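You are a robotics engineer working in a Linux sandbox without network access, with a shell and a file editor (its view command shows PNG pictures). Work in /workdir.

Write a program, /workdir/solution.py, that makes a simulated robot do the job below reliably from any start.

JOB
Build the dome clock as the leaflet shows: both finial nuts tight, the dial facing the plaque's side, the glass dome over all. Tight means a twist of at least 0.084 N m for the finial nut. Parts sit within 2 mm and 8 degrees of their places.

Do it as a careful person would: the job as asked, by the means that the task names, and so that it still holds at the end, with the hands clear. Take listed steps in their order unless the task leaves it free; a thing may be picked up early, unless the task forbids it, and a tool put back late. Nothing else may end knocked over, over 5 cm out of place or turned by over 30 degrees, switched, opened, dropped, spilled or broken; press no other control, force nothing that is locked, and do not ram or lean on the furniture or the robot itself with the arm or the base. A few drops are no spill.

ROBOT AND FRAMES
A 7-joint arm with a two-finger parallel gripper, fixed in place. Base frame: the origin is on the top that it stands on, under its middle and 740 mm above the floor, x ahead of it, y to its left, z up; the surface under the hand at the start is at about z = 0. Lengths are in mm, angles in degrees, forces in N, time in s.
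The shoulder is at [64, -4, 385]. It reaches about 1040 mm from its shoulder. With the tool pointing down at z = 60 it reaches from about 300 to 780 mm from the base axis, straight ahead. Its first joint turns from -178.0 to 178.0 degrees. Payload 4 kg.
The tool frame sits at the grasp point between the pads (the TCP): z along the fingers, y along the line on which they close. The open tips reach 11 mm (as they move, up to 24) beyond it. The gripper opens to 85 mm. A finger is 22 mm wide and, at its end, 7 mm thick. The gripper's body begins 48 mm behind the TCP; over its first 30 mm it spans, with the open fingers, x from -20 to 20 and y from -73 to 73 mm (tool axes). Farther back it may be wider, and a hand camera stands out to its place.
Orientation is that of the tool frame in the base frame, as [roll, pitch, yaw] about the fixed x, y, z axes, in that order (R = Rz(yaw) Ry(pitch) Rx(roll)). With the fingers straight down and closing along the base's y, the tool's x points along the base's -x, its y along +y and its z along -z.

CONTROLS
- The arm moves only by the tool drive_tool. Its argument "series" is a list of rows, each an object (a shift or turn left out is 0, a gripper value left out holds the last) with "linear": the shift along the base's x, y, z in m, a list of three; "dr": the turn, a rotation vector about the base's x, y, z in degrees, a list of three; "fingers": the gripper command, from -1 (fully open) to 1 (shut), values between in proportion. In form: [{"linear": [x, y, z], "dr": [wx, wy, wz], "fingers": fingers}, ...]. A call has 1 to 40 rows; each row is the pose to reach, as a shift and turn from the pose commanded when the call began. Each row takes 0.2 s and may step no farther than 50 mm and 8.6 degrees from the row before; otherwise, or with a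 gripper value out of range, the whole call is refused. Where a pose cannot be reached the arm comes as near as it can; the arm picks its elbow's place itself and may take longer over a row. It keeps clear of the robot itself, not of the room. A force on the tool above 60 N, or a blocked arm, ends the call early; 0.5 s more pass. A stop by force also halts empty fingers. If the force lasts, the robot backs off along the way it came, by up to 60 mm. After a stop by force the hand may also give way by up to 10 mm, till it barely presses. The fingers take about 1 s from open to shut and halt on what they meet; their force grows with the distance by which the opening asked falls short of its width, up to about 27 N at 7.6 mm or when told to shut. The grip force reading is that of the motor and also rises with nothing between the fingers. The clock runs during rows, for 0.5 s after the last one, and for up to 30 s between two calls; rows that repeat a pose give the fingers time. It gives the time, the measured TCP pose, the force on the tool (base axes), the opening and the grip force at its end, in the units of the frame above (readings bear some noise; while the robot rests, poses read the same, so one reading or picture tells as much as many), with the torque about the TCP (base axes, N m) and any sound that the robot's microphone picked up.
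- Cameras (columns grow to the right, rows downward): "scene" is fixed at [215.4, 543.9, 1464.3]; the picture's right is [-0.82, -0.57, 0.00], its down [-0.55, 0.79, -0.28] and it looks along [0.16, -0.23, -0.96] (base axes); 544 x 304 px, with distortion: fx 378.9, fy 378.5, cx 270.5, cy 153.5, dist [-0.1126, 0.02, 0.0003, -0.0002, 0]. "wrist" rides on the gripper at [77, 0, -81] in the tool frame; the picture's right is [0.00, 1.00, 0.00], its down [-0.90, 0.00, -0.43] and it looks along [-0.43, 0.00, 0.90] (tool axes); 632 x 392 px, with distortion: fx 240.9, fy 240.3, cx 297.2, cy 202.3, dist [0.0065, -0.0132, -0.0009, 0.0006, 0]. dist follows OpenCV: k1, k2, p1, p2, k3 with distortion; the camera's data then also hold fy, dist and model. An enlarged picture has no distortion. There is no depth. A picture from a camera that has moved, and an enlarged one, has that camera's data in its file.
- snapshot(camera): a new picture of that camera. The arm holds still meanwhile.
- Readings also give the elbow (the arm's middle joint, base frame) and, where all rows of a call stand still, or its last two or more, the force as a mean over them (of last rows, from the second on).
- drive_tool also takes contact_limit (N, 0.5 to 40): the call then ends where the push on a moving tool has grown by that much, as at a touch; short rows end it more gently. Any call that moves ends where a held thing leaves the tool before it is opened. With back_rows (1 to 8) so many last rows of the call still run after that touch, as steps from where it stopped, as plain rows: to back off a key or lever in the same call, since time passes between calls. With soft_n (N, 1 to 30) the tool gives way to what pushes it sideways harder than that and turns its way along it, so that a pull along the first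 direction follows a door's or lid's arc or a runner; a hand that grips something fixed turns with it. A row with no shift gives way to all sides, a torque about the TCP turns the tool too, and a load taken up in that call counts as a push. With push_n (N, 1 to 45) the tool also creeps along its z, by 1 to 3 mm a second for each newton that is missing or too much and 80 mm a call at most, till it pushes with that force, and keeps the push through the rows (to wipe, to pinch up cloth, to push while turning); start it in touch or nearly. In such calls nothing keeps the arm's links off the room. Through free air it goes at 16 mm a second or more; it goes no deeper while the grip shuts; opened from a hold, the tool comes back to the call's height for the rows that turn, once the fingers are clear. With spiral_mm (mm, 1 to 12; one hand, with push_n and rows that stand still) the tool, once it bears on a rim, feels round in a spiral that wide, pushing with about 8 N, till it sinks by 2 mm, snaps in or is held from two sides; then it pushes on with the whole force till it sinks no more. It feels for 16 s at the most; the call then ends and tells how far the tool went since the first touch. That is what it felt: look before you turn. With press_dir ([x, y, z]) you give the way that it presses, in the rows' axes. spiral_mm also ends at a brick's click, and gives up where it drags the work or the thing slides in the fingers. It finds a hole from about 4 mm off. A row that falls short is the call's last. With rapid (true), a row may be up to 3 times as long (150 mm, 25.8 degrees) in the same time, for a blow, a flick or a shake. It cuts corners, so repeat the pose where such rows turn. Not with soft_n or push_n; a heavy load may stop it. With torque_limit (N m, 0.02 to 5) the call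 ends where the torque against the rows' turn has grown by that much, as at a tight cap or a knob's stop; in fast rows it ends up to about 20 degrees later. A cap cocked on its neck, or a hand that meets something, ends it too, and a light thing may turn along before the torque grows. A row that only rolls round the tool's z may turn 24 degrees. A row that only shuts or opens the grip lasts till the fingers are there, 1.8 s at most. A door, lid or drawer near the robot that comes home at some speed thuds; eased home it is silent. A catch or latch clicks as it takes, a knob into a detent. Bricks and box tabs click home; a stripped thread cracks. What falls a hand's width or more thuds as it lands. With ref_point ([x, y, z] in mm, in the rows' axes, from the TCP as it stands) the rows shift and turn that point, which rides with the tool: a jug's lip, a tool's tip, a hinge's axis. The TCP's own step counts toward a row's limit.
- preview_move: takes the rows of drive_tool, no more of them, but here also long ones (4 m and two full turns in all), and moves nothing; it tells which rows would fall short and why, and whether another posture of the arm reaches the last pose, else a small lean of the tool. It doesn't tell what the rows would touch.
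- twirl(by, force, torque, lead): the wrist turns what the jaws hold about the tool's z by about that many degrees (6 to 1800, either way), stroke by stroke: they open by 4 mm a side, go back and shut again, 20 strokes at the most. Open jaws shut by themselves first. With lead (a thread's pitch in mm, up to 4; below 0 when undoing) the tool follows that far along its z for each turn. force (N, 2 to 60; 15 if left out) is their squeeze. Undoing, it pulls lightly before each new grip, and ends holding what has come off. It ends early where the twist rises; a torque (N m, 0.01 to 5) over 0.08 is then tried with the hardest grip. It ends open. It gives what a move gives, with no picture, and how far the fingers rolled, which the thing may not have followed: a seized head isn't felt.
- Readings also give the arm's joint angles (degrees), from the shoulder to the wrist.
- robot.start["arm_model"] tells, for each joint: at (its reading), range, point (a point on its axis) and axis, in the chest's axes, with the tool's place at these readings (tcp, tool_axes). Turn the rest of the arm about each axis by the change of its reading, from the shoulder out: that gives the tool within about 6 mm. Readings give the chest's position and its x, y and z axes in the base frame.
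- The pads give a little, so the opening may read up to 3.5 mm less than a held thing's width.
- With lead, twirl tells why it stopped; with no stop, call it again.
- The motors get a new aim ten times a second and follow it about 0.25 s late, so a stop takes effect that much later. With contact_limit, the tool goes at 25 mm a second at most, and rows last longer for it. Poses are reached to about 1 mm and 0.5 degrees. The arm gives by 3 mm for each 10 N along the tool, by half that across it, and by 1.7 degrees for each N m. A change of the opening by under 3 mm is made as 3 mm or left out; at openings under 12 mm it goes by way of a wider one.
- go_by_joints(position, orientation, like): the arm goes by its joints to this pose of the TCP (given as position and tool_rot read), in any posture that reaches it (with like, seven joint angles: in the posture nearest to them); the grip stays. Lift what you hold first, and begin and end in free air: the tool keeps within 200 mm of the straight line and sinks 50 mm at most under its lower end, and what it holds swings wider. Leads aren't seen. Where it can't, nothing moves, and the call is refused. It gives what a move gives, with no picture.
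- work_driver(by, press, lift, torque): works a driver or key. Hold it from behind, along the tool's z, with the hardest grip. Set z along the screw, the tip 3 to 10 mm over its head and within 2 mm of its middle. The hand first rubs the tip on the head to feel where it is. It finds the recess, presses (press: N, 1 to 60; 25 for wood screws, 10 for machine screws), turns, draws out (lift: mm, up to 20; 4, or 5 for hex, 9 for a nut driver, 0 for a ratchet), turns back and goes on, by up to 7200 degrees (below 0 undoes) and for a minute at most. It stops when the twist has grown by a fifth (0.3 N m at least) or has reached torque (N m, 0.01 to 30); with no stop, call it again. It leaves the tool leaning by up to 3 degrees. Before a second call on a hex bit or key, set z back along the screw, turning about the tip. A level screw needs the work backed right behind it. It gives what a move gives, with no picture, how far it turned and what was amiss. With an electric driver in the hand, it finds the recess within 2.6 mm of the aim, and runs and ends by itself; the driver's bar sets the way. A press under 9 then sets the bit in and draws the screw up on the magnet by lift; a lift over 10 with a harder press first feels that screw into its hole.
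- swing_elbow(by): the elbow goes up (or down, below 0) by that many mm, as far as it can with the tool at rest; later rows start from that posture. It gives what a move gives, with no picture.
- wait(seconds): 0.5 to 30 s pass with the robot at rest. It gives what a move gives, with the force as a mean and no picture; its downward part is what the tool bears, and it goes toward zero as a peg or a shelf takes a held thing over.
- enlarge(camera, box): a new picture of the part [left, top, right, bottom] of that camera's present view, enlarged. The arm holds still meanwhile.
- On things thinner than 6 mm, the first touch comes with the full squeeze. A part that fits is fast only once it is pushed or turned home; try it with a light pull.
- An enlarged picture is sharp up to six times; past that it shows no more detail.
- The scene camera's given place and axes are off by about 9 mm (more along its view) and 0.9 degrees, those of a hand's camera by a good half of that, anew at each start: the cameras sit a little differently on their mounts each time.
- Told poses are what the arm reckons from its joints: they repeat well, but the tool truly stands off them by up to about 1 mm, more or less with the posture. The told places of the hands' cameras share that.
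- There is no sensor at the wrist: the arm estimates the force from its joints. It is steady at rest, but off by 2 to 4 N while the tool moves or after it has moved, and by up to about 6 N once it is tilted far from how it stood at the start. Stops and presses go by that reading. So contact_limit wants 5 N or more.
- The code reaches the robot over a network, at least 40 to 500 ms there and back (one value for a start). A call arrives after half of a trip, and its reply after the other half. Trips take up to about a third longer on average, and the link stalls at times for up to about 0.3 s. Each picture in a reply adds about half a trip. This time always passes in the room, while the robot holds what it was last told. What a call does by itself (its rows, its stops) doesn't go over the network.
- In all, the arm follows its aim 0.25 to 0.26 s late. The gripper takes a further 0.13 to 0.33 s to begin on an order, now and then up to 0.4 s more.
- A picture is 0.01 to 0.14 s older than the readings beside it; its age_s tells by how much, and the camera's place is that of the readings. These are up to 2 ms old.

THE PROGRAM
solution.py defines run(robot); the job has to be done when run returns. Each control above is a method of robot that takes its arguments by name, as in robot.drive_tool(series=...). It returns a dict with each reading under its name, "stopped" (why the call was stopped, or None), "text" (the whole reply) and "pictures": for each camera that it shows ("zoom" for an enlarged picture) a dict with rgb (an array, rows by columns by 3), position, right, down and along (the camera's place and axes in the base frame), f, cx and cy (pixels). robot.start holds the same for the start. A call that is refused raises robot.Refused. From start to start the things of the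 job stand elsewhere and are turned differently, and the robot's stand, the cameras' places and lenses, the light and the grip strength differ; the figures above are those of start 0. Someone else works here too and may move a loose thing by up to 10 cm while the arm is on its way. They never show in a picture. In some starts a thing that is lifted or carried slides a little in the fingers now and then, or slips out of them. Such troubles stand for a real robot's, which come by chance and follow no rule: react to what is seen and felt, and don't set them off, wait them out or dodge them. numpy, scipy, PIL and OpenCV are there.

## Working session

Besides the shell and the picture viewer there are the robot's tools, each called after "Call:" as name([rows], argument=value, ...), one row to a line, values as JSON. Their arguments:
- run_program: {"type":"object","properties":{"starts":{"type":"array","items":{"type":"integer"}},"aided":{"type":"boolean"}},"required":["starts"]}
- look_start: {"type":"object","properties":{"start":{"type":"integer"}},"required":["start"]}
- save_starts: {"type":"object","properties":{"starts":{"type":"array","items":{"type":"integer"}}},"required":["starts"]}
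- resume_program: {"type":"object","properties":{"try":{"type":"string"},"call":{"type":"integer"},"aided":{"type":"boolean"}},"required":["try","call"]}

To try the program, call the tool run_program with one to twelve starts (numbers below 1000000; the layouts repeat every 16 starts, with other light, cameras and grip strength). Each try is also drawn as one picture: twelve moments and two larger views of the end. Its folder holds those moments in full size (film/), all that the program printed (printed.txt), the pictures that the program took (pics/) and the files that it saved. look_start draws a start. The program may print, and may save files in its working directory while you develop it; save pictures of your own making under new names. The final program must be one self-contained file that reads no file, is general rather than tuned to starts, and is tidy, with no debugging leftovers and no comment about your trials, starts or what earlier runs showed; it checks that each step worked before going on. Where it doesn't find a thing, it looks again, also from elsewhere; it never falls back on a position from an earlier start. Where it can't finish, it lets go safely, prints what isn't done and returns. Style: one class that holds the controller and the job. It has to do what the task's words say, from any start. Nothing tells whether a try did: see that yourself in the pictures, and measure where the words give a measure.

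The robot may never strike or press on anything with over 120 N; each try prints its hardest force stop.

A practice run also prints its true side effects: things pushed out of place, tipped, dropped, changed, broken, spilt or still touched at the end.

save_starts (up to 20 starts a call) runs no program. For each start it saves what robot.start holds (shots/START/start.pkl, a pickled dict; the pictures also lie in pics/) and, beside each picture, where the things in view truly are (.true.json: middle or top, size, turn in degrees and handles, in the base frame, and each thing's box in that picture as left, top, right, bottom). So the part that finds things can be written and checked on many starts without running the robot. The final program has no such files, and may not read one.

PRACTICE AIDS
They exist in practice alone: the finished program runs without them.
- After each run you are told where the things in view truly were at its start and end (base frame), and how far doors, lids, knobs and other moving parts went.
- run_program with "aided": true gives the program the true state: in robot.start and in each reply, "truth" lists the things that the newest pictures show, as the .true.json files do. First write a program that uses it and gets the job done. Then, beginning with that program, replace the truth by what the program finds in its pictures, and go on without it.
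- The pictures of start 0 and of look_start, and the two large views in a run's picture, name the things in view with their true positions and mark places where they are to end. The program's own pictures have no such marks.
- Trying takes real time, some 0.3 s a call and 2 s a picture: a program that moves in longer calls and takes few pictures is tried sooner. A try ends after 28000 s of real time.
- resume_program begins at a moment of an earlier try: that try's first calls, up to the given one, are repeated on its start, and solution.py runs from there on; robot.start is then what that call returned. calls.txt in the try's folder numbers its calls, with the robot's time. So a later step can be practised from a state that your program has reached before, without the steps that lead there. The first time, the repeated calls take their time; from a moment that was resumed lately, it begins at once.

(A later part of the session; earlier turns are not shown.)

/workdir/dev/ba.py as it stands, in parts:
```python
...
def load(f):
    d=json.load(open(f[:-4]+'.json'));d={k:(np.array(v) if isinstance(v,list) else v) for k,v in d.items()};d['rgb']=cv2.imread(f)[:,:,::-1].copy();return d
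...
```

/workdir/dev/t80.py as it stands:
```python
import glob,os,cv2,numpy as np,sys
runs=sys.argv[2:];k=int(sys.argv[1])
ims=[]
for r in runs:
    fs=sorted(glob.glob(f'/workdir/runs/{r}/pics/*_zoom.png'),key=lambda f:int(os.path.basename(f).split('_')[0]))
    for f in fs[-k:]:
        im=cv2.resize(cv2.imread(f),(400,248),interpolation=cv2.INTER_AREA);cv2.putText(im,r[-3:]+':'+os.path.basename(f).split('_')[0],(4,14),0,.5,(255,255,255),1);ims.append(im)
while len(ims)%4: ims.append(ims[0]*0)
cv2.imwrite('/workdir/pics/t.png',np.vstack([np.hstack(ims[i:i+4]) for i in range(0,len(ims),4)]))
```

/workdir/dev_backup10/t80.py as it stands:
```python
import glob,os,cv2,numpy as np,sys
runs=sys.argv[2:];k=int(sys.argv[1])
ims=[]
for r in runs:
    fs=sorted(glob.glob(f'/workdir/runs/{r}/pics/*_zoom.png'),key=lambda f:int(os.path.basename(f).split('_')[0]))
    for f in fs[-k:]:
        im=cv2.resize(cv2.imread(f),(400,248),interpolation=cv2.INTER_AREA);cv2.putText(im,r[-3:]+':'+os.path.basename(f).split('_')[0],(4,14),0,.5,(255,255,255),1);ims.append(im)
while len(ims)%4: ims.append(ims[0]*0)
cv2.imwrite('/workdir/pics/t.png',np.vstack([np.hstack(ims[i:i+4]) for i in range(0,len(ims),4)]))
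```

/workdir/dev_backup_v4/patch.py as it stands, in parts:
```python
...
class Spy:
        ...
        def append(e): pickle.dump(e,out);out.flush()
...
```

Call:
run_program(starts=[241,242,243,244,245,246,247,248,249,250,251,252])

```text
start 241: the program ran to its end; ended at 3166 s after 1329 calls; force stops 0; side effects: none; picture: runs/043_start241/film.png
truly, at the start (base frame, mm): dome clock base middle [339.0, 341.0, 50.0], turned 123.0 degrees; guard cup middle [468.0, 553.0, 7.0], turned -38.0 degrees; pendulum carrier middle [703.0, 446.0, 29.0], turned 104.0 degrees; pendulum ball middle [742.0, 409.0, 8.0], turned -85.0 degrees; pendulum ball middle [621.0, 322.0, 17.0], turned -40.0 degrees; pendulum ball middle [551.0, 238.0, 8.0], turned 32.0 degrees; column plinth middle [513.0, 200.0, 5.0], turned -85.0 degrees; fluted column middle [671.0, 342.0, 37.0], turned -136.0 degrees; column plinth middle [460.0, 289.0, 5.0], turned 43.0 degrees; fluted column middle [617.0, 289.0, 37.0], turned -136.0 degrees; clock platform middle [268.0, 146.0, 25.0], turned -135.0 degrees; dome clock movement middle [430.0, 52.0, 30.0], turned 134.0 degrees; dial crest middle [279.0, 72.0, 27.0], turned -135.0 degrees; glass dome middle [241.0, -60.0, 89.0], turned -136.0 degrees; finial nut middle [442.0, 166.0, 7.0], turned 138.0 degrees; finial nut middle [148.0, -27.0, 7.0], turned 47.0 degrees
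truly, at the end (base frame, mm): dome clock base middle [338.0, 341.0, 50.0], turned 123.0 degrees; guard cup middle [337.0, 341.0, 27.0], turned -37.0 degrees; pendulum carrier middle [337.0, 341.0, 54.0], turned 123.0 degrees; pendulum ball middle [332.0, 320.0, 44.0], turned -171.0 degrees; pendulum ball middle [315.0, 346.0, 44.0], turned -15.0 degrees; column plinth middle [359.0, 308.0, 25.0], turned -76.0 degrees; fluted column middle [358.0, 308.0, 58.0], turned -117.0 degrees; column plinth middle [316.0, 373.0, 25.0], turned 35.0 degrees; fluted column middle [316.0, 373.0, 58.0], turned -120.0 degrees; clock platform middle [337.0, 341.0, 91.0], turned -57.0 degrees; dome clock movement middle [339.0, 342.0, 117.0], turned 123.0 degrees; dial crest middle [337.0, 340.0, 146.0], turned -57.0 degrees; glass dome middle [338.0, 340.0, 103.0], turned -106.0 degrees; finial nut middle [316.0, 373.0, 102.0], turned 20.0 degrees; finial nut middle [359.0, 308.0, 102.0], turned 129.0 degrees; movement parts board middle [289.0, 125.0, 11.0], turned -135.0 degrees
A mishap: the finial nut is no longer where it was.
The clock is built.

start 242: the program ran to its end; ended at 2962 s after 1345 calls; force stops 0; side effects: none; picture: runs/043_start242/film.png
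truly, at the start (base frame, mm): dome clock base middle [306.0, 370.0, 50.0], turned -166.0 degrees; guard cup middle [163.0, 508.0, 7.0], turned 140.0 degrees; pendulum carrier middle [122.0, 569.0, 29.0], turned -112.0 degrees; pendulum ball middle [447.0, 681.0, 17.0], turned -103.0 degrees; pendulum ball middle [126.0, 321.0, 8.0], turned -37.0 degrees; pendulum ball middle [398.0, 508.0, 17.0], turned 57.0 degrees; pendulum ball middle [161.0, 709.0, 8.0], turned -39.0 degrees; column plinth middle [195.0, 421.0, 5.0], turned 115.0 degrees; fluted column middle [424.0, 644.0, 37.0], turned -98.0 degrees; column plinth middle [443.0, 409.0, 5.0], turned 11.0 degrees; fluted column middle [413.0, 570.0, 37.0], turned -98.0 degrees; clock platform middle [284.0, 186.0, 25.0], turned -89.0 degrees; dome clock movement middle [427.0, 318.0, 27.0], turned 98.0 degrees; dial crest middle [344.0, 143.0, 27.0], turned -89.0 degrees; glass dome middle [327.0, -8.0, 89.0], turned 160.0 degrees; finial nut middle [152.0, 219.0, 7.0], turned -165.0 degrees
truly, at the end (base frame, mm): dome clock base middle [304.0, 374.0, 50.0], turned -167.0 degrees; pendulum ball middle [323.0, 362.0, 44.0], turned 122.0 degrees; pendulum ball middle [316.0, 392.0, 44.0], turned 104.0 degrees; pendulum ball middle [292.0, 355.0, 44.0], turned -76.0 degrees; pendulum ball middle [286.0, 385.0, 44.0], turned 50.0 degrees; fluted column middle [343.0, 382.0, 58.0], turned -144.0 degrees; column plinth middle [342.0, 382.0, 25.0], turned 45.0 degrees; clock platform middle [304.0, 373.0, 91.0], turned -167.0 degrees; dome clock movement middle [304.0, 376.0, 117.0], turned -167.0 degrees; dial crest middle [304.0, 373.0, 146.0], turned 13.0 degrees; glass dome middle [304.0, 374.0, 103.0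], turned -140.0 degrees; finial nut middle [342.0, 382.0, 102.0], turned 39.0 degrees; leaflet middle [578.0, 375.0, 133.0], turned -91.0 degrees; movement parts board middle [314.0, 186.0, 11.0], turned -89.0 degrees; pendulum parts board middle [334.0, 612.0, 13.0], turned -98.0 degrees
A mishap: the movement is no longer where it was.
The clock is built.

start 243: the program ran to its end; ended at 2773 s after 1241 calls; force stops 0; side effects: none; picture: runs/043_start243/film.png
truly, at the start (base frame, mm): dome clock base middle [509.0, 156.0, 50.0], turned -135.0 degrees; guard cup middle [664.0, 113.0, 7.0], turned 167.0 degrees; pendulum carrier middle [455.0, 252.0, 29.0], turned -54.0 degrees; pendulum ball middle [450.0, 318.0, 8.0], turned 164.0 degrees; pendulum ball middle [756.0, 441.0, 8.0], turned -71.0 degrees; pendulum ball middle [690.0, 268.0, 17.0], turned 154.0 degrees; column plinth middle [412.0, 485.0, 5.0], turned -125.0 degrees; fluted column middle [760.0, 300.0, 37.0], turned -133.0 degrees; column plinth middle [536.0, 38.0, 5.0], turned -47.0 degrees; fluted column middle [709.0, 246.0, 37.0], turned -133.0 degrees; clock platform middle [356.0, 40.0, 25.0], turned -140.0 degrees; dome clock movement middle [294.0, 272.0, 27.0], turned 11.0 degrees; dial crest middle [362.0, -34.0, 27.0], turned -140.0 degrees; glass dome middle [262.0, -114.0, 89.0], turned -113.0 degrees; finial nut middle [389.0, -93.0, 16.0], turned 47.0 degrees; finial nut middle [591.0, 53.0, 7.0], turned -30.0 degrees
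truly, at the end (base frame, mm): dome clock base middle [508.0, 157.0, 50.0], turned -136.0 degrees; guard cup middle [509.0, 157.0, 27.0], turned 180.0 degrees; pendulum carrier middle [509.0, 157.0, 54.0], turned -135.0 degrees; pendulum ball middle [509.0, 135.0, 44.0], turned -1.0 degrees; pendulum ball middle [531.0, 158.0, 44.0], turned 98.0 degrees; column plinth middle [537.0, 184.0, 25.0], turned 170.0 degrees; fluted column middle [537.0, 184.0, 58.0], turned -28.0 degrees; column plinth middle [481.0, 130.0, 25.0], turned -79.0 degrees; clock platform middle [509.0, 157.0, 91.0], turned -136.0 degrees; dome clock movement middle [507.0, 159.0, 117.0], turned -135.0 degrees; dial crest middle [509.0, 158.0, 146.0], turned -135.0 degrees; glass dome middle [509.0, 157.0, 103.0], turned -53.0 degrees; finial nut middle [537.0, 184.0, 102.0], turned -120.0 degrees; finial nut middle [481.0, 130.0, 102.0], turned 61.0 degrees; leaflet middle [706.0, -41.0, 133.0], turned -135.0 degrees; movement parts board middle [376.0, 18.0, 11.0], turned -140.0 degrees
A mishap: the fingers missed the pendulum ball.
The clock is built.

start 244: the program ran to its end; ended at 3654 s after 1577 calls; force stops 0; side effects: none; picture: runs/043_start244/film.png
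truly, at the start (base frame, mm): dome clock base middle [532.0, 75.0, 50.0], turned 42.0 degrees; guard cup middle [820.0, 252.0, 7.0], turned -10.0 degrees; pendulum carrier middle [488.0, 311.0, 29.0], turned 64.0 degrees; pendulum ball middle [428.0, 189.0, 8.0], turned 170.0 degrees; pendulum ball middle [512.0, 215.0, 8.0], turned 100.0 degrees; pendulum ball middle [801.0, 261.0, 8.0], turned -174.0 degrees; pendulum ball middle [660.0, 206.0, 17.0], turned -30.0 degrees; column plinth middle [594.0, 251.0, 14.0], turned -126.0 degrees; fluted column middle [744.0, 191.0, 37.0], turned -136.0 degrees; column plinth middle [621.0, 15.0, 5.0], turned -27.0 degrees; fluted column middle [690.0, 139.0, 37.0], turned -136.0 degrees; clock platform middle [377.0, -22.0, 25.0], turned -136.0 degrees; dome clock movement middle [406.0, 145.0, 27.0], turned -35.0 degrees; dial crest middle [387.0, -96.0, 27.0], turned -136.0 degrees; glass dome middle [216.0, -156.0, 89.0], turned -118.0 degrees; finial nut middle [287.0, 164.0, 7.0], turned -66.0 degrees
truly, at the end (base frame, mm): dome clock base middle [532.0, 74.0, 50.0], turned 42.0 degrees; pendulum ball middle [530.0, 52.0, 44.0], turned -155.0 degrees; pendulum ball middle [533.0, 96.0, 44.0], turned -34.0 degrees; pendulum ball middle [509.0, 75.0, 44.0], turned 2.0 degrees; column plinth middle [502.0, 49.0, 25.0], turned -133.0 degrees; clock platform middle [531.0, 75.0, 91.0], turned -138.0 degrees; dome clock movement middle [533.0, 73.0, 117.0], turned 41.0 degrees; dial crest middle [531.0, 75.0, 146.0], turned -139.0 degrees; glass dome middle [532.0, 75.0, 103.0], turned -72.0 degrees; finial nut middle [502.0, 49.0, 102.0], turned -26.0 degrees; leaflet middle [706.0, -112.0, 133.0], turned -135.0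 degrees; movement parts board middle [398.0, -44.0, 11.0], turned -136.0 degrees; pendulum parts board middle [653.0, 220.0, 13.0], turned -136.0 degrees
A mishap: the pendulum ball slipped out of the fingers.
A mishap: the finial nut slipped out of the fingers.
The clock is built.

start 245: the program ran to its end; ended at 3311 s after 1585 calls; force stops 0; side effects: none; picture: runs/043_start245/film.png
truly, at the start (base frame, mm): dome clock base middle [464.0, 123.0, 50.0], turned -133.0 degrees; guard cup middle [539.0, 199.0, 12.0], turned 6.0 degrees; pendulum carrier middle [678.0, 251.0, 38.0], turned -141.0 degrees; pendulum ball middle [754.0, 149.0, 8.0], turned -28.0 degrees; pendulum ball middle [308.0, 163.0, 8.0], turned -166.0 degrees; pendulum ball middle [602.0, 375.0, 17.0], turned -21.0 degrees; pendulum ball middle [608.0, 81.0, 8.0], turned 120.0 degrees; column plinth middle [436.0, 340.0, 5.0], turned 35.0 degrees; fluted column middle [743.0, 260.0, 37.0], turned -118.0 degrees; column plinth middle [535.0, 375.0, 5.0], turned 31.0 degrees; fluted column middle [708.0, 194.0, 37.0], turned -118.0 degrees; clock platform middle [350.0, -11.0, 25.0], turned -133.0 degrees; dome clock movement middle [354.0, 221.0, 27.0], turned -122.0 degrees; dial crest middle [364.0, -84.0, 27.0], turned -133.0 degrees; glass dome middle [288.0, -243.0, 89.0], turned 161.0 degrees; finial nut middle [450.0, -140.0, 7.0], turned -159.0 degrees
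truly, at the end (base frame, mm): dome clock base middle [465.0, 123.0, 50.0], turned -133.0 degrees; guard cup middle [466.0, 123.0, 27.0], turned -89.0 degrees; pendulum carrier middle [466.0, 123.0, 54.0], turned -133.0 degrees; pendulum ball middle [444.0, 123.0, 44.0], turned 89.0 degrees; pendulum ball middle [465.0, 145.0, 44.0], turned -142.0 degrees; pendulum ball middle [488.0, 124.0, 44.0], turned 40.0 degrees; pendulum ball middle [466.0, 102.0, 44.0], turned -46.0 degrees; column plinth middle [439.0, 94.0, 25.0], turned 9.0 degrees; fluted column middle [492.0, 151.0, 58.0], turned -132.0 degrees; column plinth middle [492.0, 152.0, 25.0], turned 2.0 degrees; fluted column middle [439.0, 94.0, 58.0], turned -117.0 degrees; clock platform middle [466.0, 123.0, 91.0], turned -133.0 degrees; dome clock movement middle [464.0, 125.0, 117.0], turned -133.0 degrees; dial crest middle [466.0, 123.0, 146.0], turned -133.0 degrees; glass dome middle [465.0, 123.0, 103.0], turned -139.0 degrees; finial nut middle [492.0, 151.0, 102.0], turned -78.0 degrees
A mishap: the pendulum carrier slipped out of the fingers.
A mishap: the finial nut slipped out of the fingers.
A mishap: the finial nut slipped out of the fingers.
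The clock is built.

start 246: the program ran to its end; ended at 3763 s after 1716 calls; force stops 0; side effects: none; picture: runs/043_start246/film.png
truly, at the start (base frame, mm): dome clock base middle [566.0, 101.0, 50.0], turned -134.0 degrees; guard cup middle [719.0, 129.0, 11.0], turned -43.0 degrees; pendulum carrier middle [518.0, 354.0, 29.0], turned 139.0 degrees; pendulum ball middle [776.0, 391.0, 8.0], turned 124.0 degrees; pendulum ball middle [764.0, 353.0, 8.0], turned -13.0 degrees; pendulum ball middle [530.0, 340.0, 8.0], turned 45.0 degrees; pendulum ball middle [627.0, 432.0, 8.0], turned 117.0 degrees; column plinth middle [653.0, 271.0, 14.0], turned -10.0 degrees; fluted column middle [774.0, 237.0, 37.0], turned -135.0 degrees; column plinth middle [450.0, 363.0, 5.0], turned 168.0 degrees; fluted column middle [721.0, 184.0, 37.0], turned -135.0 degrees; clock platform middle [325.0, 52.0, 25.0], turned -131.0 degrees; dome clock movement middle [680.0, 59.0, 27.0], turned -21.0 degrees; dial crest middle [341.0, -20.0, 27.0], turned -131.0 degrees; glass dome middle [241.0, -147.0, 89.0], turned -40.0 degrees; finial nut middle [475.0, 295.0, 7.0], turned -122.0 degrees
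truly, at the end (base frame, mm): dome clock base middle [567.0, 101.0, 50.0], turned -135.0 degrees; guard cup middle [568.0, 101.0, 27.0], turned 15.0 degrees; pendulum carrier middle [568.0, 101.0, 54.0], turned 135.0 degrees; pendulum ball middle [568.0, 123.0, 44.0], turned -80.0 degrees; pendulum ball middle [568.0, 79.0, 44.0], turned 124.0 degrees; pendulum ball middle [590.0, 100.0, 44.0], turned 135.0 degrees; column plinth middle [540.0, 73.0, 25.0], turned -51.0 degrees; fluted column middle [595.0, 128.0, 58.0], turned -166.0 degrees; column plinth middle [595.0, 128.0, 25.0], turned 125.0 degrees; fluted column middle [540.0, 73.0, 58.0], turned -134.0 degrees; clock platform middle [568.0, 100.0, 91.0], turned -135.0 degrees; dome clock movement middle [566.0, 102.0, 117.0], turned -135.0 degrees; dial crest middle [568.0, 101.0, 146.0], turned -135.0 degrees; glass dome middle [568.0, 100.0, 103.0], turned 20.0 degrees; finial nut middle [595.0, 128.0, 102.0], turned -15.0 degrees; finial nut middle [540.0, 73.0, 102.0], turned -40.0 degrees
A mishap: the pendulum ball slipped out of the fingers.
A mishap: the finial nut slipped out of the fingers.
A mishap: the finial nut slipped out of the fingers.
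A mishap: the finial nut is not seen in the fingers.
A mishap: the finial nut slipped out of the fingers.
The clock is built.

start 247: the program ran to its end; ended at 2715 s after 1230 calls; force stops 0; side effects: none; picture: runs/043_start247/film.png
truly, at the start (base frame, mm): dome clock base middle [473.0, 149.0, 50.0], turned -134.0 degrees; guard cup middle [716.0, 288.0, 16.0], turned -80.0 degrees; pendulum carrier middle [517.0, 480.0, 29.0], turned 50.0 degrees; pendulum ball middle [571.0, 274.0, 17.0], turned -88.0 degrees; pendulum ball middle [499.0, 422.0, 8.0], turned -160.0 degrees; pendulum ball middle [658.0, 391.0, 8.0], turned 50.0 degrees; pendulum ball middle [303.0, 265.0, 8.0], turned -170.0 degrees; column plinth middle [648.0, 430.0, 5.0], turned 144.0 degrees; fluted column middle [668.0, 272.0, 37.0], turned -135.0 degrees; column plinth middle [749.0, 203.0, 5.0], turned -153.0 degrees; fluted column middle [615.0, 219.0, 37.0], turned -135.0 degrees; clock platform middle [305.0, 49.0, 25.0], turned -136.0 degrees; dome clock movement middle [172.0, 259.0, 27.0], turned 43.0 degrees; dial crest middle [315.0, -25.0, 27.0], turned -136.0 degrees; glass dome middle [196.0, -125.0, 89.0], turned 152.0 degrees; finial nut middle [310.0, 196.0, 7.0], turned -108.0 degrees
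truly, at the end (base frame, mm): dome clock base middle [472.0, 150.0, 50.0], turned -134.0 degrees; guard cup middle [473.0, 149.0, 27.0], turned -81.0 degrees; pendulum ball middle [472.0, 128.0, 44.0], turned 19.0 degrees; pendulum ball middle [494.0, 150.0, 44.0], turned -108.0 degrees; pendulum ball middle [472.0, 172.0, 44.0], turned -146.0 degrees; column plinth middle [500.0, 177.0, 25.0], turned 164.0 degrees; fluted column middle [500.0, 177.0, 58.0], turned -133.0 degrees; clock platform middle [473.0, 149.0, 91.0], turned -134.0 degrees; dome clock movement middle [471.0, 151.0, 117.0], turned -134.0 degrees; dial crest middle [473.0, 149.0, 146.0], turned -134.0 degrees; glass dome middle [473.0, 150.0, 103.0], turned -148.0 degrees; finial nut middle [500.0, 177.0, 102.0], turned 64.0 degrees; leaflet middle [639.0, -35.0, 133.0], turned -137.0 degrees; pendulum parts board middle [576.0, 301.0, 13.0], turned -135.0 degrees; movement parts board middle [325.0, 27.0, 11.0], turned -136.0 degrees
A mishap: the column plinth is no longer where it was.
The clock is built.

start 248: the program ran to its end; ended at 2579 s after 1172 calls; force stops 0; side effects: none; picture: runs/043_start248/film.png
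truly, at the start (base frame, mm): dome clock base middle [368.0, 58.0, 50.0], turned 134.0 degrees; guard cup middle [435.0, -56.0, 7.0], turned 99.0 degrees; pendulum carrier middle [689.0, 220.0, 27.0], turned 68.0 degrees; pendulum ball middle [605.0, 136.0, 17.0], turned -143.0 degrees; pendulum ball middle [482.0, -3.0, 8.0], turned 17.0 degrees; pendulum ball middle [501.0, 209.0, 17.0], turned 14.0 degrees; pendulum ball middle [723.0, 122.0, 8.0], turned -165.0 degrees; column plinth middle [346.0, 223.0, 5.0], turned 122.0 degrees; fluted column middle [668.0, 131.0, 37.0], turned -135.0 degrees; column plinth middle [738.0, 53.0, 5.0], turned -127.0 degrees; fluted column middle [615.0, 78.0, 37.0], turned -135.0 degrees; clock platform middle [286.0, -88.0, 25.0], turned -135.0 degrees; dome clock movement middle [395.0, -230.0, 27.0], turned 56.0 degrees; dial crest middle [298.0, -162.0, 27.0], turned -135.0 degrees; glass dome middle [141.0, -224.0, 89.0], turned 119.0 degrees; finial nut middle [299.0, 129.0, 7.0], turned -80.0 degrees
truly, at the end (base frame, mm): dome clock base middle [368.0, 58.0, 50.0], turned 134.0 degrees; pendulum carrier middle [367.0, 57.0, 54.0], turned 134.0 degrees; pendulum ball middle [367.0, 35.0, 44.0], turned -15.0 degrees; pendulum ball middle [345.0, 57.0, 44.0], turned -138.0 degrees; pendulum ball middle [368.0, 79.0, 44.0], turned 180.0 degrees; column plinth middle [340.0, 85.0, 25.0], turned 75.0 degrees; fluted column middle [394.0, 29.0, 58.0], turned -141.0 degrees; fluted column middle [341.0, 85.0, 58.0], turned 105.0 degrees; clock platform middle [368.0, 57.0, 91.0], turned 134.0 degrees; dome clock movement middle [369.0, 59.0, 117.0], turned 134.0 degrees; dial crest middle [367.0, 57.0, 146.0],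 turned -46.0 degrees; glass dome middle [368.0, 57.0, 103.0], turned -166.0 degrees; finial nut middle [341.0, 85.0, 102.0], turned -145.0 degrees; movement parts board middle [308.0, -110.0, 11.0], turned -135.0 degrees; pendulum parts board middle [576.0, 159.0, 13.0], turned -135.0 degrees; leaflet middle [636.0, -183.0, 133.0], turned -135.0 degrees
The clock is built.

start 249: the program ran to its end; ended at 3065 s after 1504 calls; force stops 0; side effects: none; picture: runs/043_start249/film.png
truly, at the start (base frame, mm): dome clock base middle [465.0, 194.0, 50.0], turned -137.0 degrees; guard cup middle [288.0, 357.0, 7.0], turned -43.0 degrees; pendulum carrier middle [642.0, 220.0, 27.0], turned -55.0 degrees; pendulum ball middle [524.0, 484.0, 8.0], turned -21.0 degrees; pendulum ball middle [351.0, 232.0, 8.0], turned -20.0 degrees; pendulum ball middle [605.0, 104.0, 8.0], turned 68.0 degrees; pendulum ball middle [483.0, 296.0, 8.0], turned -118.0 degrees; column plinth middle [577.0, 155.0, 5.0], turned -160.0 degrees; fluted column middle [730.0, 357.0, 37.0], turned -128.0 degrees; column plinth middle [734.0, 397.0, 14.0], turned 158.0 degrees; fluted column middle [684.0, 298.0, 37.0], turned -128.0 degrees; clock platform middle [333.0, 98.0, 25.0], turned -137.0 degrees; dome clock movement middle [442.0, -51.0, 15.0], turned 105.0 degrees; dial crest middle [342.0, 24.0, 27.0], turned -137.0 degrees; glass dome middle [251.0, -114.0, 89.0], turned 92.0 degrees; finial nut middle [367.0, 281.0, 7.0], turned 63.0 degrees
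truly, at the end (base frame, mm): dome clock base middle [465.0, 193.0, 50.0], turned -138.0 degrees; pendulum carrier middle [466.0, 193.0, 54.0], turned -137.0 degrees; pendulum ball middle [467.0, 215.0, 44.0], turned 46.0 degrees; pendulum ball middle [488.0, 192.0, 44.0], turned 29.0 degrees; pendulum ball middle [465.0, 171.0, 44.0], turned -45.0 degrees; fluted column middle [495.0, 219.0, 58.0], turned -81.0 degrees; column plinth middle [494.0, 219.0, 25.0], turned 137.0 degrees; fluted column middle [437.0, 166.0, 58.0], turned -131.0 degrees; clock platform middle [466.0, 193.0, 91.0], turned -138.0 degrees; dome clock movement middle [465.0, 195.0, 117.0], turned -138.0 degrees; dial crest middle [467.0, 193.0, 146.0], turned -138.0 degrees; glass dome middle [466.0, 193.0, 103.0], turned 153.0 degrees; finial nut middle [494.0, 219.0, 102.0], turned 74.0 degrees; movement parts board middle [353.0, 76.0, 11.0], turned -137.0 degrees; leaflet middle [671.0, -6.0, 133.0], turned -135.0 degrees; pendulum parts board middle [636.0, 374.0, 13.0], turned -129.0 degrees
A mishap: the pendulum carrier slipped out of the fingers.
A mishap: the finial nut slipped out of the fingers.
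The clock is built.

start 250: the program ran to its end; ended at 3103 s after 1330 calls; force stops 0; side effects: none; picture: runs/043_start250/film.png
truly, at the start (base frame, mm): dome clock base middle [486.0, 269.0, 50.0], turned 0.0 degrees; guard cup middle [89.0, 344.0, 7.0], turned -58.0 degrees; pendulum carrier middle [534.0, 160.0, 29.0], turned -151.0 degrees; pendulum ball middle [318.0, 283.0, 17.0], turned 62.0 degrees; pendulum ball middle [478.0, 357.0, 8.0], turned 73.0 degrees; pendulum ball middle [376.0, 412.0, 17.0], turned 16.0 degrees; column plinth middle [368.0, 73.0, 5.0], turned 117.0 degrees; fluted column middle [246.0, 417.0, 37.0], turned -8.0 degrees; column plinth middle [278.0, 140.0, 5.0], turned 21.0 degrees; fluted column middle [320.0, 407.0, 37.0], turned -8.0 degrees; clock platform middle [663.0, 232.0, 25.0], turned 0.0 degrees; dome clock movement middle [736.0, 168.0, 36.0], turned -4.0 degrees; dial crest middle [707.0, 292.0, 27.0], turned 0.0 degrees; glass dome middle [855.0, 197.0, 89.0], turned 31.0 degrees; finial nut middle [685.0, 420.0, 7.0], turned -150.0 degrees; finial nut middle [575.0, 386.0, 7.0], turned 16.0 degrees
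truly, at the end (base frame, mm): dome clock base middle [486.0, 269.0, 50.0], turned 0.0 degrees; guard cup middle [486.0, 269.0, 27.0], turned -118.0 degrees; pendulum carrier middle [486.0, 269.0, 54.0], turned -89.0 degrees; pendulum ball middle [470.0, 285.0, 44.0], turned 116.0 degrees; pendulum ball middle [501.0, 285.0, 44.0], turned -45.0 degrees; column plinth middle [525.0, 269.0, 25.0], turned 159.0 degrees; fluted column middle [447.0, 270.0, 58.0], turned 94.0 degrees; column plinth middle [447.0, 270.0, 25.0], turned 104.0 degrees; fluted column middle [525.0, 269.0, 58.0], turned -84.0 degrees; clock platform middle [486.0, 270.0, 91.0], turned -1.0 degrees; dome clock movement middle [486.0, 267.0, 117.0], turned -1.0 degrees; dial crest middle [486.0, 270.0, 146.0], turned 0.0 degrees; glass dome middle [487.0, 270.0, 103.0], turned 61.0 degrees; finial nut middle [447.0, 270.0, 102.0], turned 82.0 degrees; finial nut middle [525.0, 269.0, 102.0], turned 8.0 degrees; movement parts board middle [663.0, 262.0, 11.0], turned 0.0 degrees
A mishap: the glass dome is not on its seat.
The clock is built.

start 251: the program ran to its end; ended at 3082 s after 1389 calls; force stops 0; side effects: none; picture: runs/043_start251/film.png
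truly, at the start (base frame, mm): dome clock base middle [507.0, 145.0, 50.0], turned -120.0 degrees; guard cup middle [491.0, 307.0, 10.0], turned -58.0 degrees; pendulum carrier middle [327.0, 297.0, 29.0], turned 43.0 degrees; pendulum ball middle [485.0, 390.0, 8.0], turned 54.0 degrees; pendulum ball middle [544.0, 484.0, 8.0], turned -158.0 degrees; pendulum ball middle [694.0, 277.0, 17.0], turned 50.0 degrees; pendulum ball middle [680.0, 173.0, 8.0], turned 3.0 degrees; column plinth middle [646.0, 500.0, 5.0], turned -144.0 degrees; fluted column middle [704.0, 308.0, 37.0], turned -135.0 degrees; column plinth middle [643.0, 294.0, 14.0], turned 16.0 degrees; fluted column middle [651.0, 255.0, 37.0], turned -135.0 degrees; clock platform middle [322.0, 88.0, 25.0], turned -135.0 degrees; dome clock movement middle [461.0, -30.0, 15.0], turned 27.0 degrees; dial crest middle [333.0, 15.0, 27.0], turned -135.0 degrees; glass dome middle [276.0, -157.0, 89.0], turned -56.0 degrees; finial nut middle [441.0, 406.0, 7.0], turned -120.0 degrees
truly, at the end (base frame, mm): dome clock base middle [507.0, 145.0, 50.0], turned -120.0 degrees; guard cup middle [508.0, 145.0, 27.0], turned -79.0 degrees; pendulum carrier middle [508.0, 145.0, 54.0], turned -30.0 degrees; pendulum ball middle [530.0, 151.0, 44.0], turned 13.0 degrees; pendulum ball middle [514.0, 124.0, 44.0], turned -119.0 degrees; column plinth middle [528.0, 179.0, 25.0], turned -124.0 degrees; fluted column middle [528.0, 179.0, 58.0], turned -139.0 degrees; column plinth middle [488.0, 112.0, 25.0], turned -61.0 degrees; fluted column middle [488.0, 111.0, 58.0], turned -147.0 degrees; clock platform middle [508.0, 145.0, 91.0], turned -120.0 degrees; dome clock movement middle [506.0, 146.0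, 117.0], turned -120.0 degrees; dial crest middle [509.0, 145.0, 146.0], turned 60.0 degrees; glass dome middle [508.0, 145.0, 103.0], turned 4.0 degrees; finial nut middle [488.0, 111.0, 102.0], turned 144.0 degrees; finial nut middle [528.0, 179.0, 102.0], turned -25.0 degrees; leaflet middle [682.0, 13.0, 133.0], turned -134.0 degrees
A mishap: there is no clear way for the arm.
A mishap: there is no clear way for the arm.
A mishap: there is no clear way for the arm.
The clock is built.

start 252: the program ran to its end; ended at 3068 s after 1365 calls; force stops 0; side effects: none; picture: runs/043_start252/film.png
truly, at the start (base frame, mm): dome clock base middle [259.0, 412.0, 50.0], turned -169.0 degrees; guard cup middle [94.0, 404.0, 7.0], turned 142.0 degrees; pendulum carrier middle [116.0, 346.0, 29.0], turned -80.0 degrees; pendulum ball middle [419.0, 541.0, 8.0], turned -24.0 degrees; pendulum ball middle [326.0, 625.0, 17.0], turned 73.0 degrees; pendulum ball middle [146.0, 486.0, 8.0], turned 152.0 degrees; pendulum ball middle [274.0, 754.0, 8.0], turned 105.0 degrees; column plinth middle [369.0, 373.0, 5.0], turned -174.0 degrees; fluted column middle [367.0, 659.0, 37.0], turned -85.0 degrees; column plinth middle [452.0, 655.0, 5.0], turned -137.0 degrees; fluted column middle [373.0, 584.0, 37.0], turned -85.0 degrees; clock platform middle [265.0, 240.0, 25.0], turned -90.0 degrees; dome clock movement middle [458.0, 151.0, 27.0], turned 165.0 degrees; dial crest middle [325.0, 196.0, 27.0], turned -90.0 degrees; glass dome middle [226.0, 40.0, 89.0], turned -74.0 degrees; finial nut middle [143.0, 428.0, 7.0], turned 48.0 degrees
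truly, at the end (base frame, mm): dome clock base middle [260.0, 413.0, 50.0], turned -169.0 degrees; guard cup middle [260.0, 412.0, 27.0], turned 125.0 degrees; pendulum carrier middle [260.0, 412.0, 54.0], turned -78.0 degrees; pendulum ball middle [272.0, 431.0, 44.0], turned 60.0 degrees; pendulum ball middle [242.0, 424.0, 44.0], turned 54.0 degrees; column plinth middle [222.0, 405.0, 25.0], turned -152.0 degrees; fluted column middle [298.0, 420.0, 58.0], turned -45.0 degrees; column plinth middle [298.0, 419.0, 25.0], turned 162.0 degrees; fluted column middle [222.0, 405.0, 58.0], turned -41.0 degrees; clock platform middle [260.0, 412.0, 91.0], turned 11.0 degrees; dome clock movement middle [260.0, 415.0, 117.0], turned -169.0 degrees; dial crest middle [260.0, 412.0, 146.0], turned 11.0 degrees; glass dome middle [260.0, 412.0, 103.0], turned -29.0 degrees; finial nut middle [222.0, 405.0, 102.0], turned -106.0 degrees; finial nut middle [298.0, 419.0, 102.0], turned -16.0 degrees; movement parts board middle [295.0, 240.0, 11.0], turned -90.0 degrees
The clock is built.
```

```bash
cd /workdir; python3 - <<'E'
import cv2,numpy as np,glob
print(sorted(glob.glob('runs/043_start250/film/*')))
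for f in sorted(glob.glob('runs/043_start250/film/*.png'))[-3:]: print(f,cv2.imread(f).shape)
E
python3 dev/t80.py 1 043_start241 043_start242 043_start243 043_start244 043_start245 043_start246 043_start247 043_start248 043_start249 043_start250 043_start251 043_start252
```

```text
['runs/043_start250/film/00_0s.png', 'runs/043_start250/film/01_72s.png', 'runs/043_start250/film/02_145s.png', 'runs/043_start250/film/03_292s.png', 'runs/043_start250/film/04_561s.png', 'runs/043_start250/film/05_769s.png', 'runs/043_start250/film/06_1055s.png', 'runs/043_start250/film/07_1305s.png', 'runs/043_start250/film/08_1797s.png', 'runs/043_start250/film/09_2455s.png', 'runs/043_start250/film/10_2724s.png', 'runs/043_start250/film/11_3103s.png']
runs/043_start250/film/09_2455s.png (400, 640, 3)
runs/043_start250/film/10_2724s.png (400, 640, 3)
runs/043_start250/film/11_3103s.png (400, 640, 3)
```

View /workdir/pics/t.png

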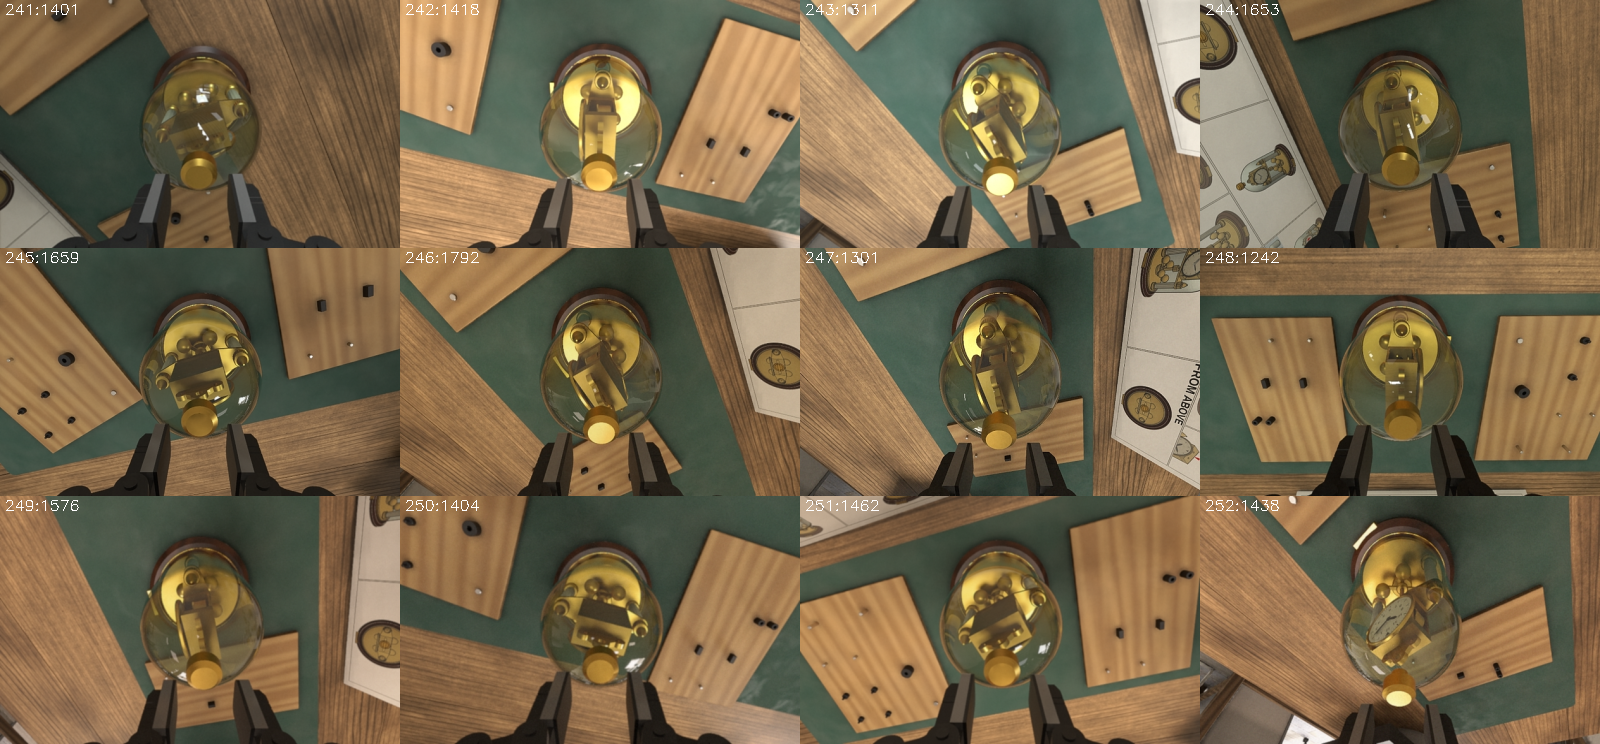

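```bash
cd /workdir && python3 - <<'E'
import cv2,numpy as np,glob,os,json
B={241:(338,341,123),242:(304,374,-167),243:(508,157,-136),244:(532,74,42),245:(465,123,-133),246:(567,101,-135),247:(472,150,-134),248:(368,58,134),249:(465,193,-138),250:(486,269,0),251:(507,145,-120),252:(260,413,-169)}
ims=[]
for s,(x,y,a) in B.items():
    fs=sorted(glob.glob(f'runs/043_start{s}/pics/*_zoom.png'),key=lambda f:int(os.path.basename(f).split('_')[0]))
    rod=np.array([np.cos(np.radians(a)),np.sin(np.radians(a)),0]);best=None
    for k,f in enumerate(fs[-40:]):
        j=json.load(open(f[:-3]+'json'));R=np.array([j['right'],j['down'],j['along']]);p=np.array(j['position'])
        px=[]
        for sg in (1,-1):
            q=R@(np.array([x,y,100])+sg*39*rod-p);px.append([j['cx']+j['f']*q[0]/q[2],j['cy']+j['f']*q[1]/q[2],q[2]])
        px=np.array(px)
        if (px[:,0]>30).all() and (px[:,0]<600).all() and (px[:,1]>30).all() and (px[:,1]<360).all() and px[:,2].min()>50 and p[2]<262:
            sc=abs(px[0,0]-px[1,0])*.2+k*3
            if abs(px[0,0]-px[1,0])>150 and (best is None or sc>best[0]): best=(sc,f)
    im=cv2.imread(best[1]) if best else np.zeros((392,632,3),np.uint8)
    im=cv2.resize(im,(400,248),interpolation=cv2.INTER_AREA);cv2.putText(im,f'{s}:'+(os.path.basename(best[1])[:-9] if best else ''),(4,14),0,.5,(255,255,255),1);ims.append(im)
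cv2.imwrite('pics/t2.png',np.vstack([np.hstack(ims[i:i+4]) for i in range(0,12,4)]))
E
python3 dev/t80.py 20 043_start250
```

```text
(no output)
```

View /workdir/pics/t2.png

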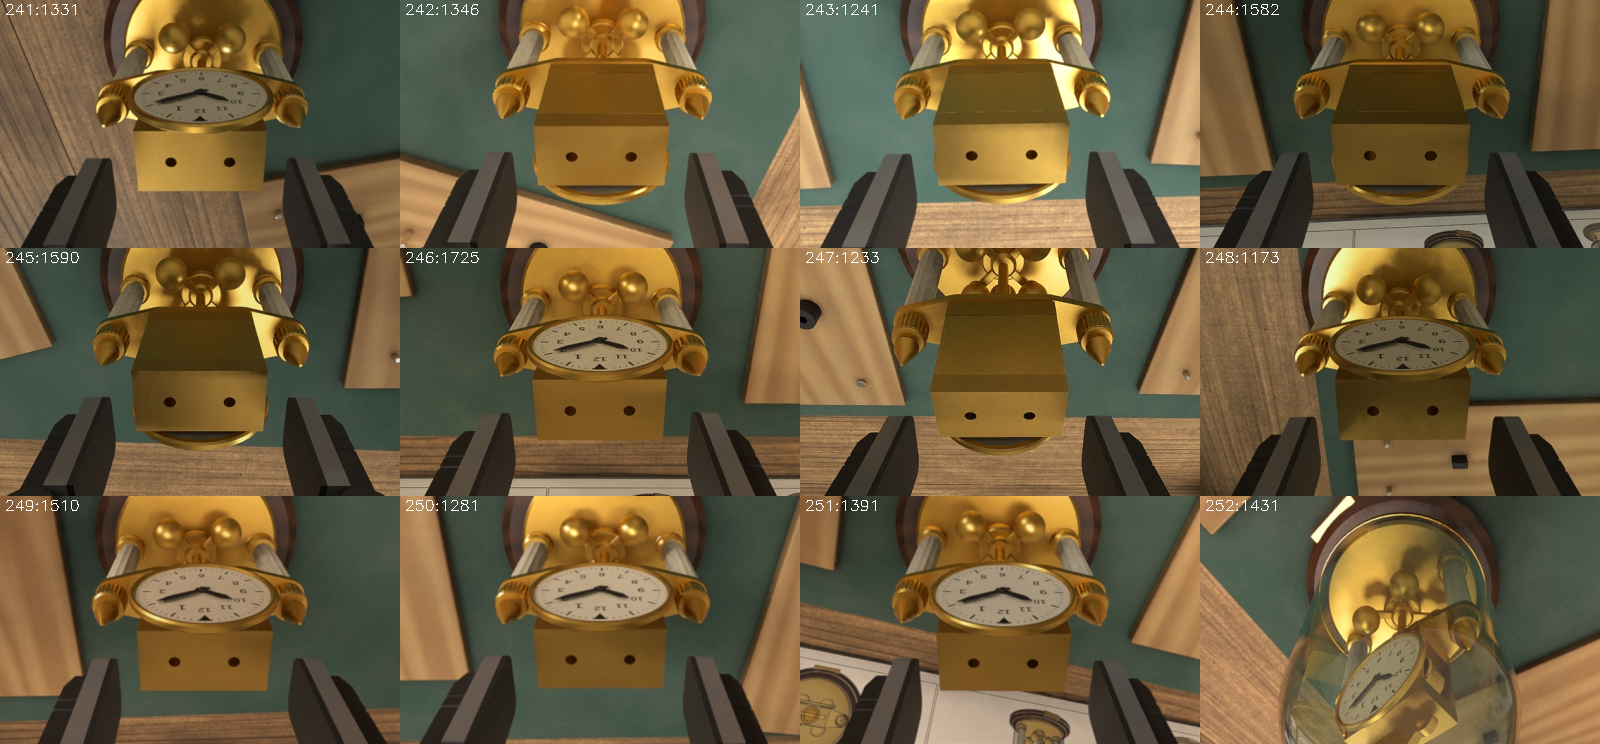

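View /workdir/pics/t.png

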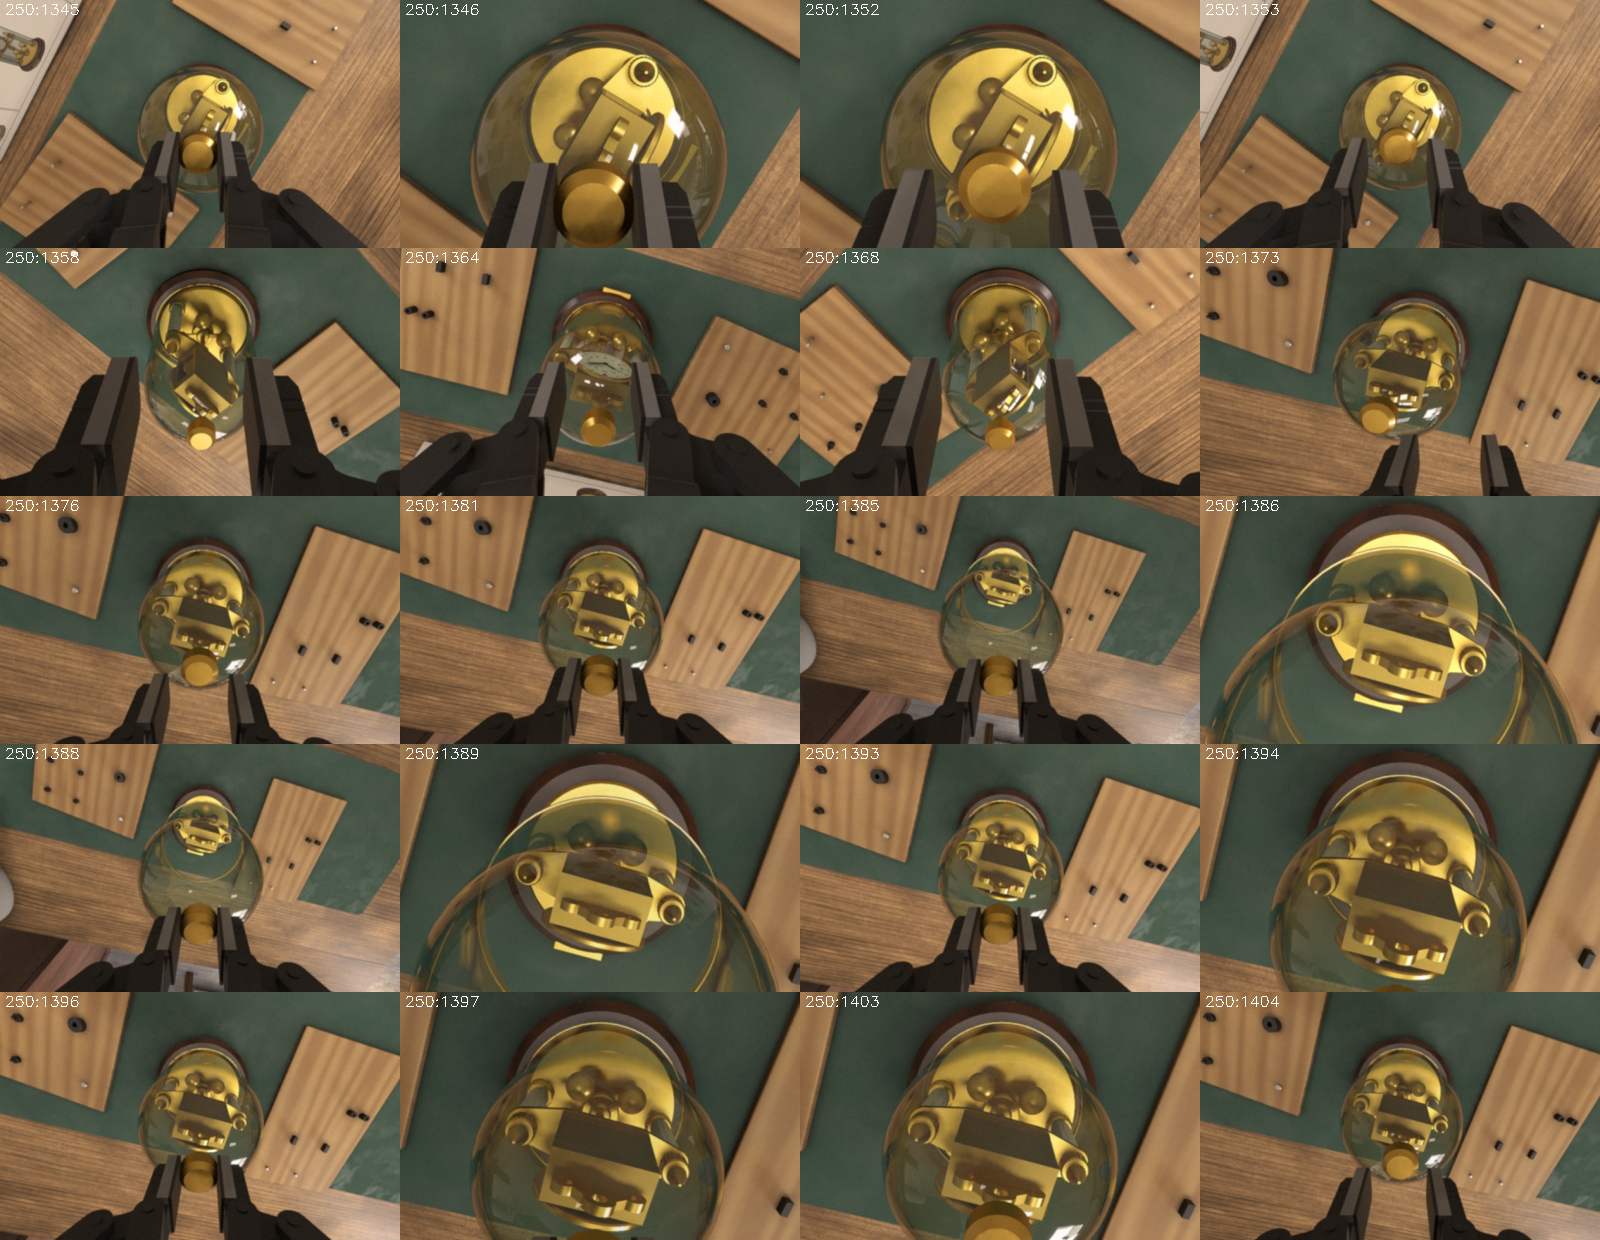

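```bash
cd /workdir && cmp solution.py prod_v5.py && cmp solution.py runs/043_start252/solution.py && echo "final = file that ran"; grep -nE "open\(|pickle|truth|imwrite|TODO|DEBUG|time\.sleep" solution.py; grep -n "^class \|print(" solution.py; cat runs/043_start*/printed.txt | sort | uniq -c | sort -rn
```

```text
final = file that ran
22:class Record(SimpleNamespace):
28:class Trouble(Exception):
32:class NoWay(Trouble):
220:class Kind:
968:class Thing:
976:class Clockmaker:
2107:                print(f"A mishap: {trouble}.")
2117:        print("Not fitted: " + ", ".join(kind.name for kind, _ in steps) + "." if steps else "The clock is built.")
     12 The clock is built.
      7 A mishap: the finial nut slipped out of the fingers.
      3 A mishap: there is no clear way for the arm.
      2 A mishap: the pendulum carrier slipped out of the fingers.
      2 A mishap: the pendulum ball slipped out of the fingers.
      1 A mishap: the movement is no longer where it was.
      1 A mishap: the glass dome is not on its seat.
      1 A mishap: the finial nut is not seen in the fingers.
      1 A mishap: the finial nut is no longer where it was.
      1 A mishap: the fingers missed the pendulum ball.
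      1 A mishap: the column plinth is no longer where it was.
```

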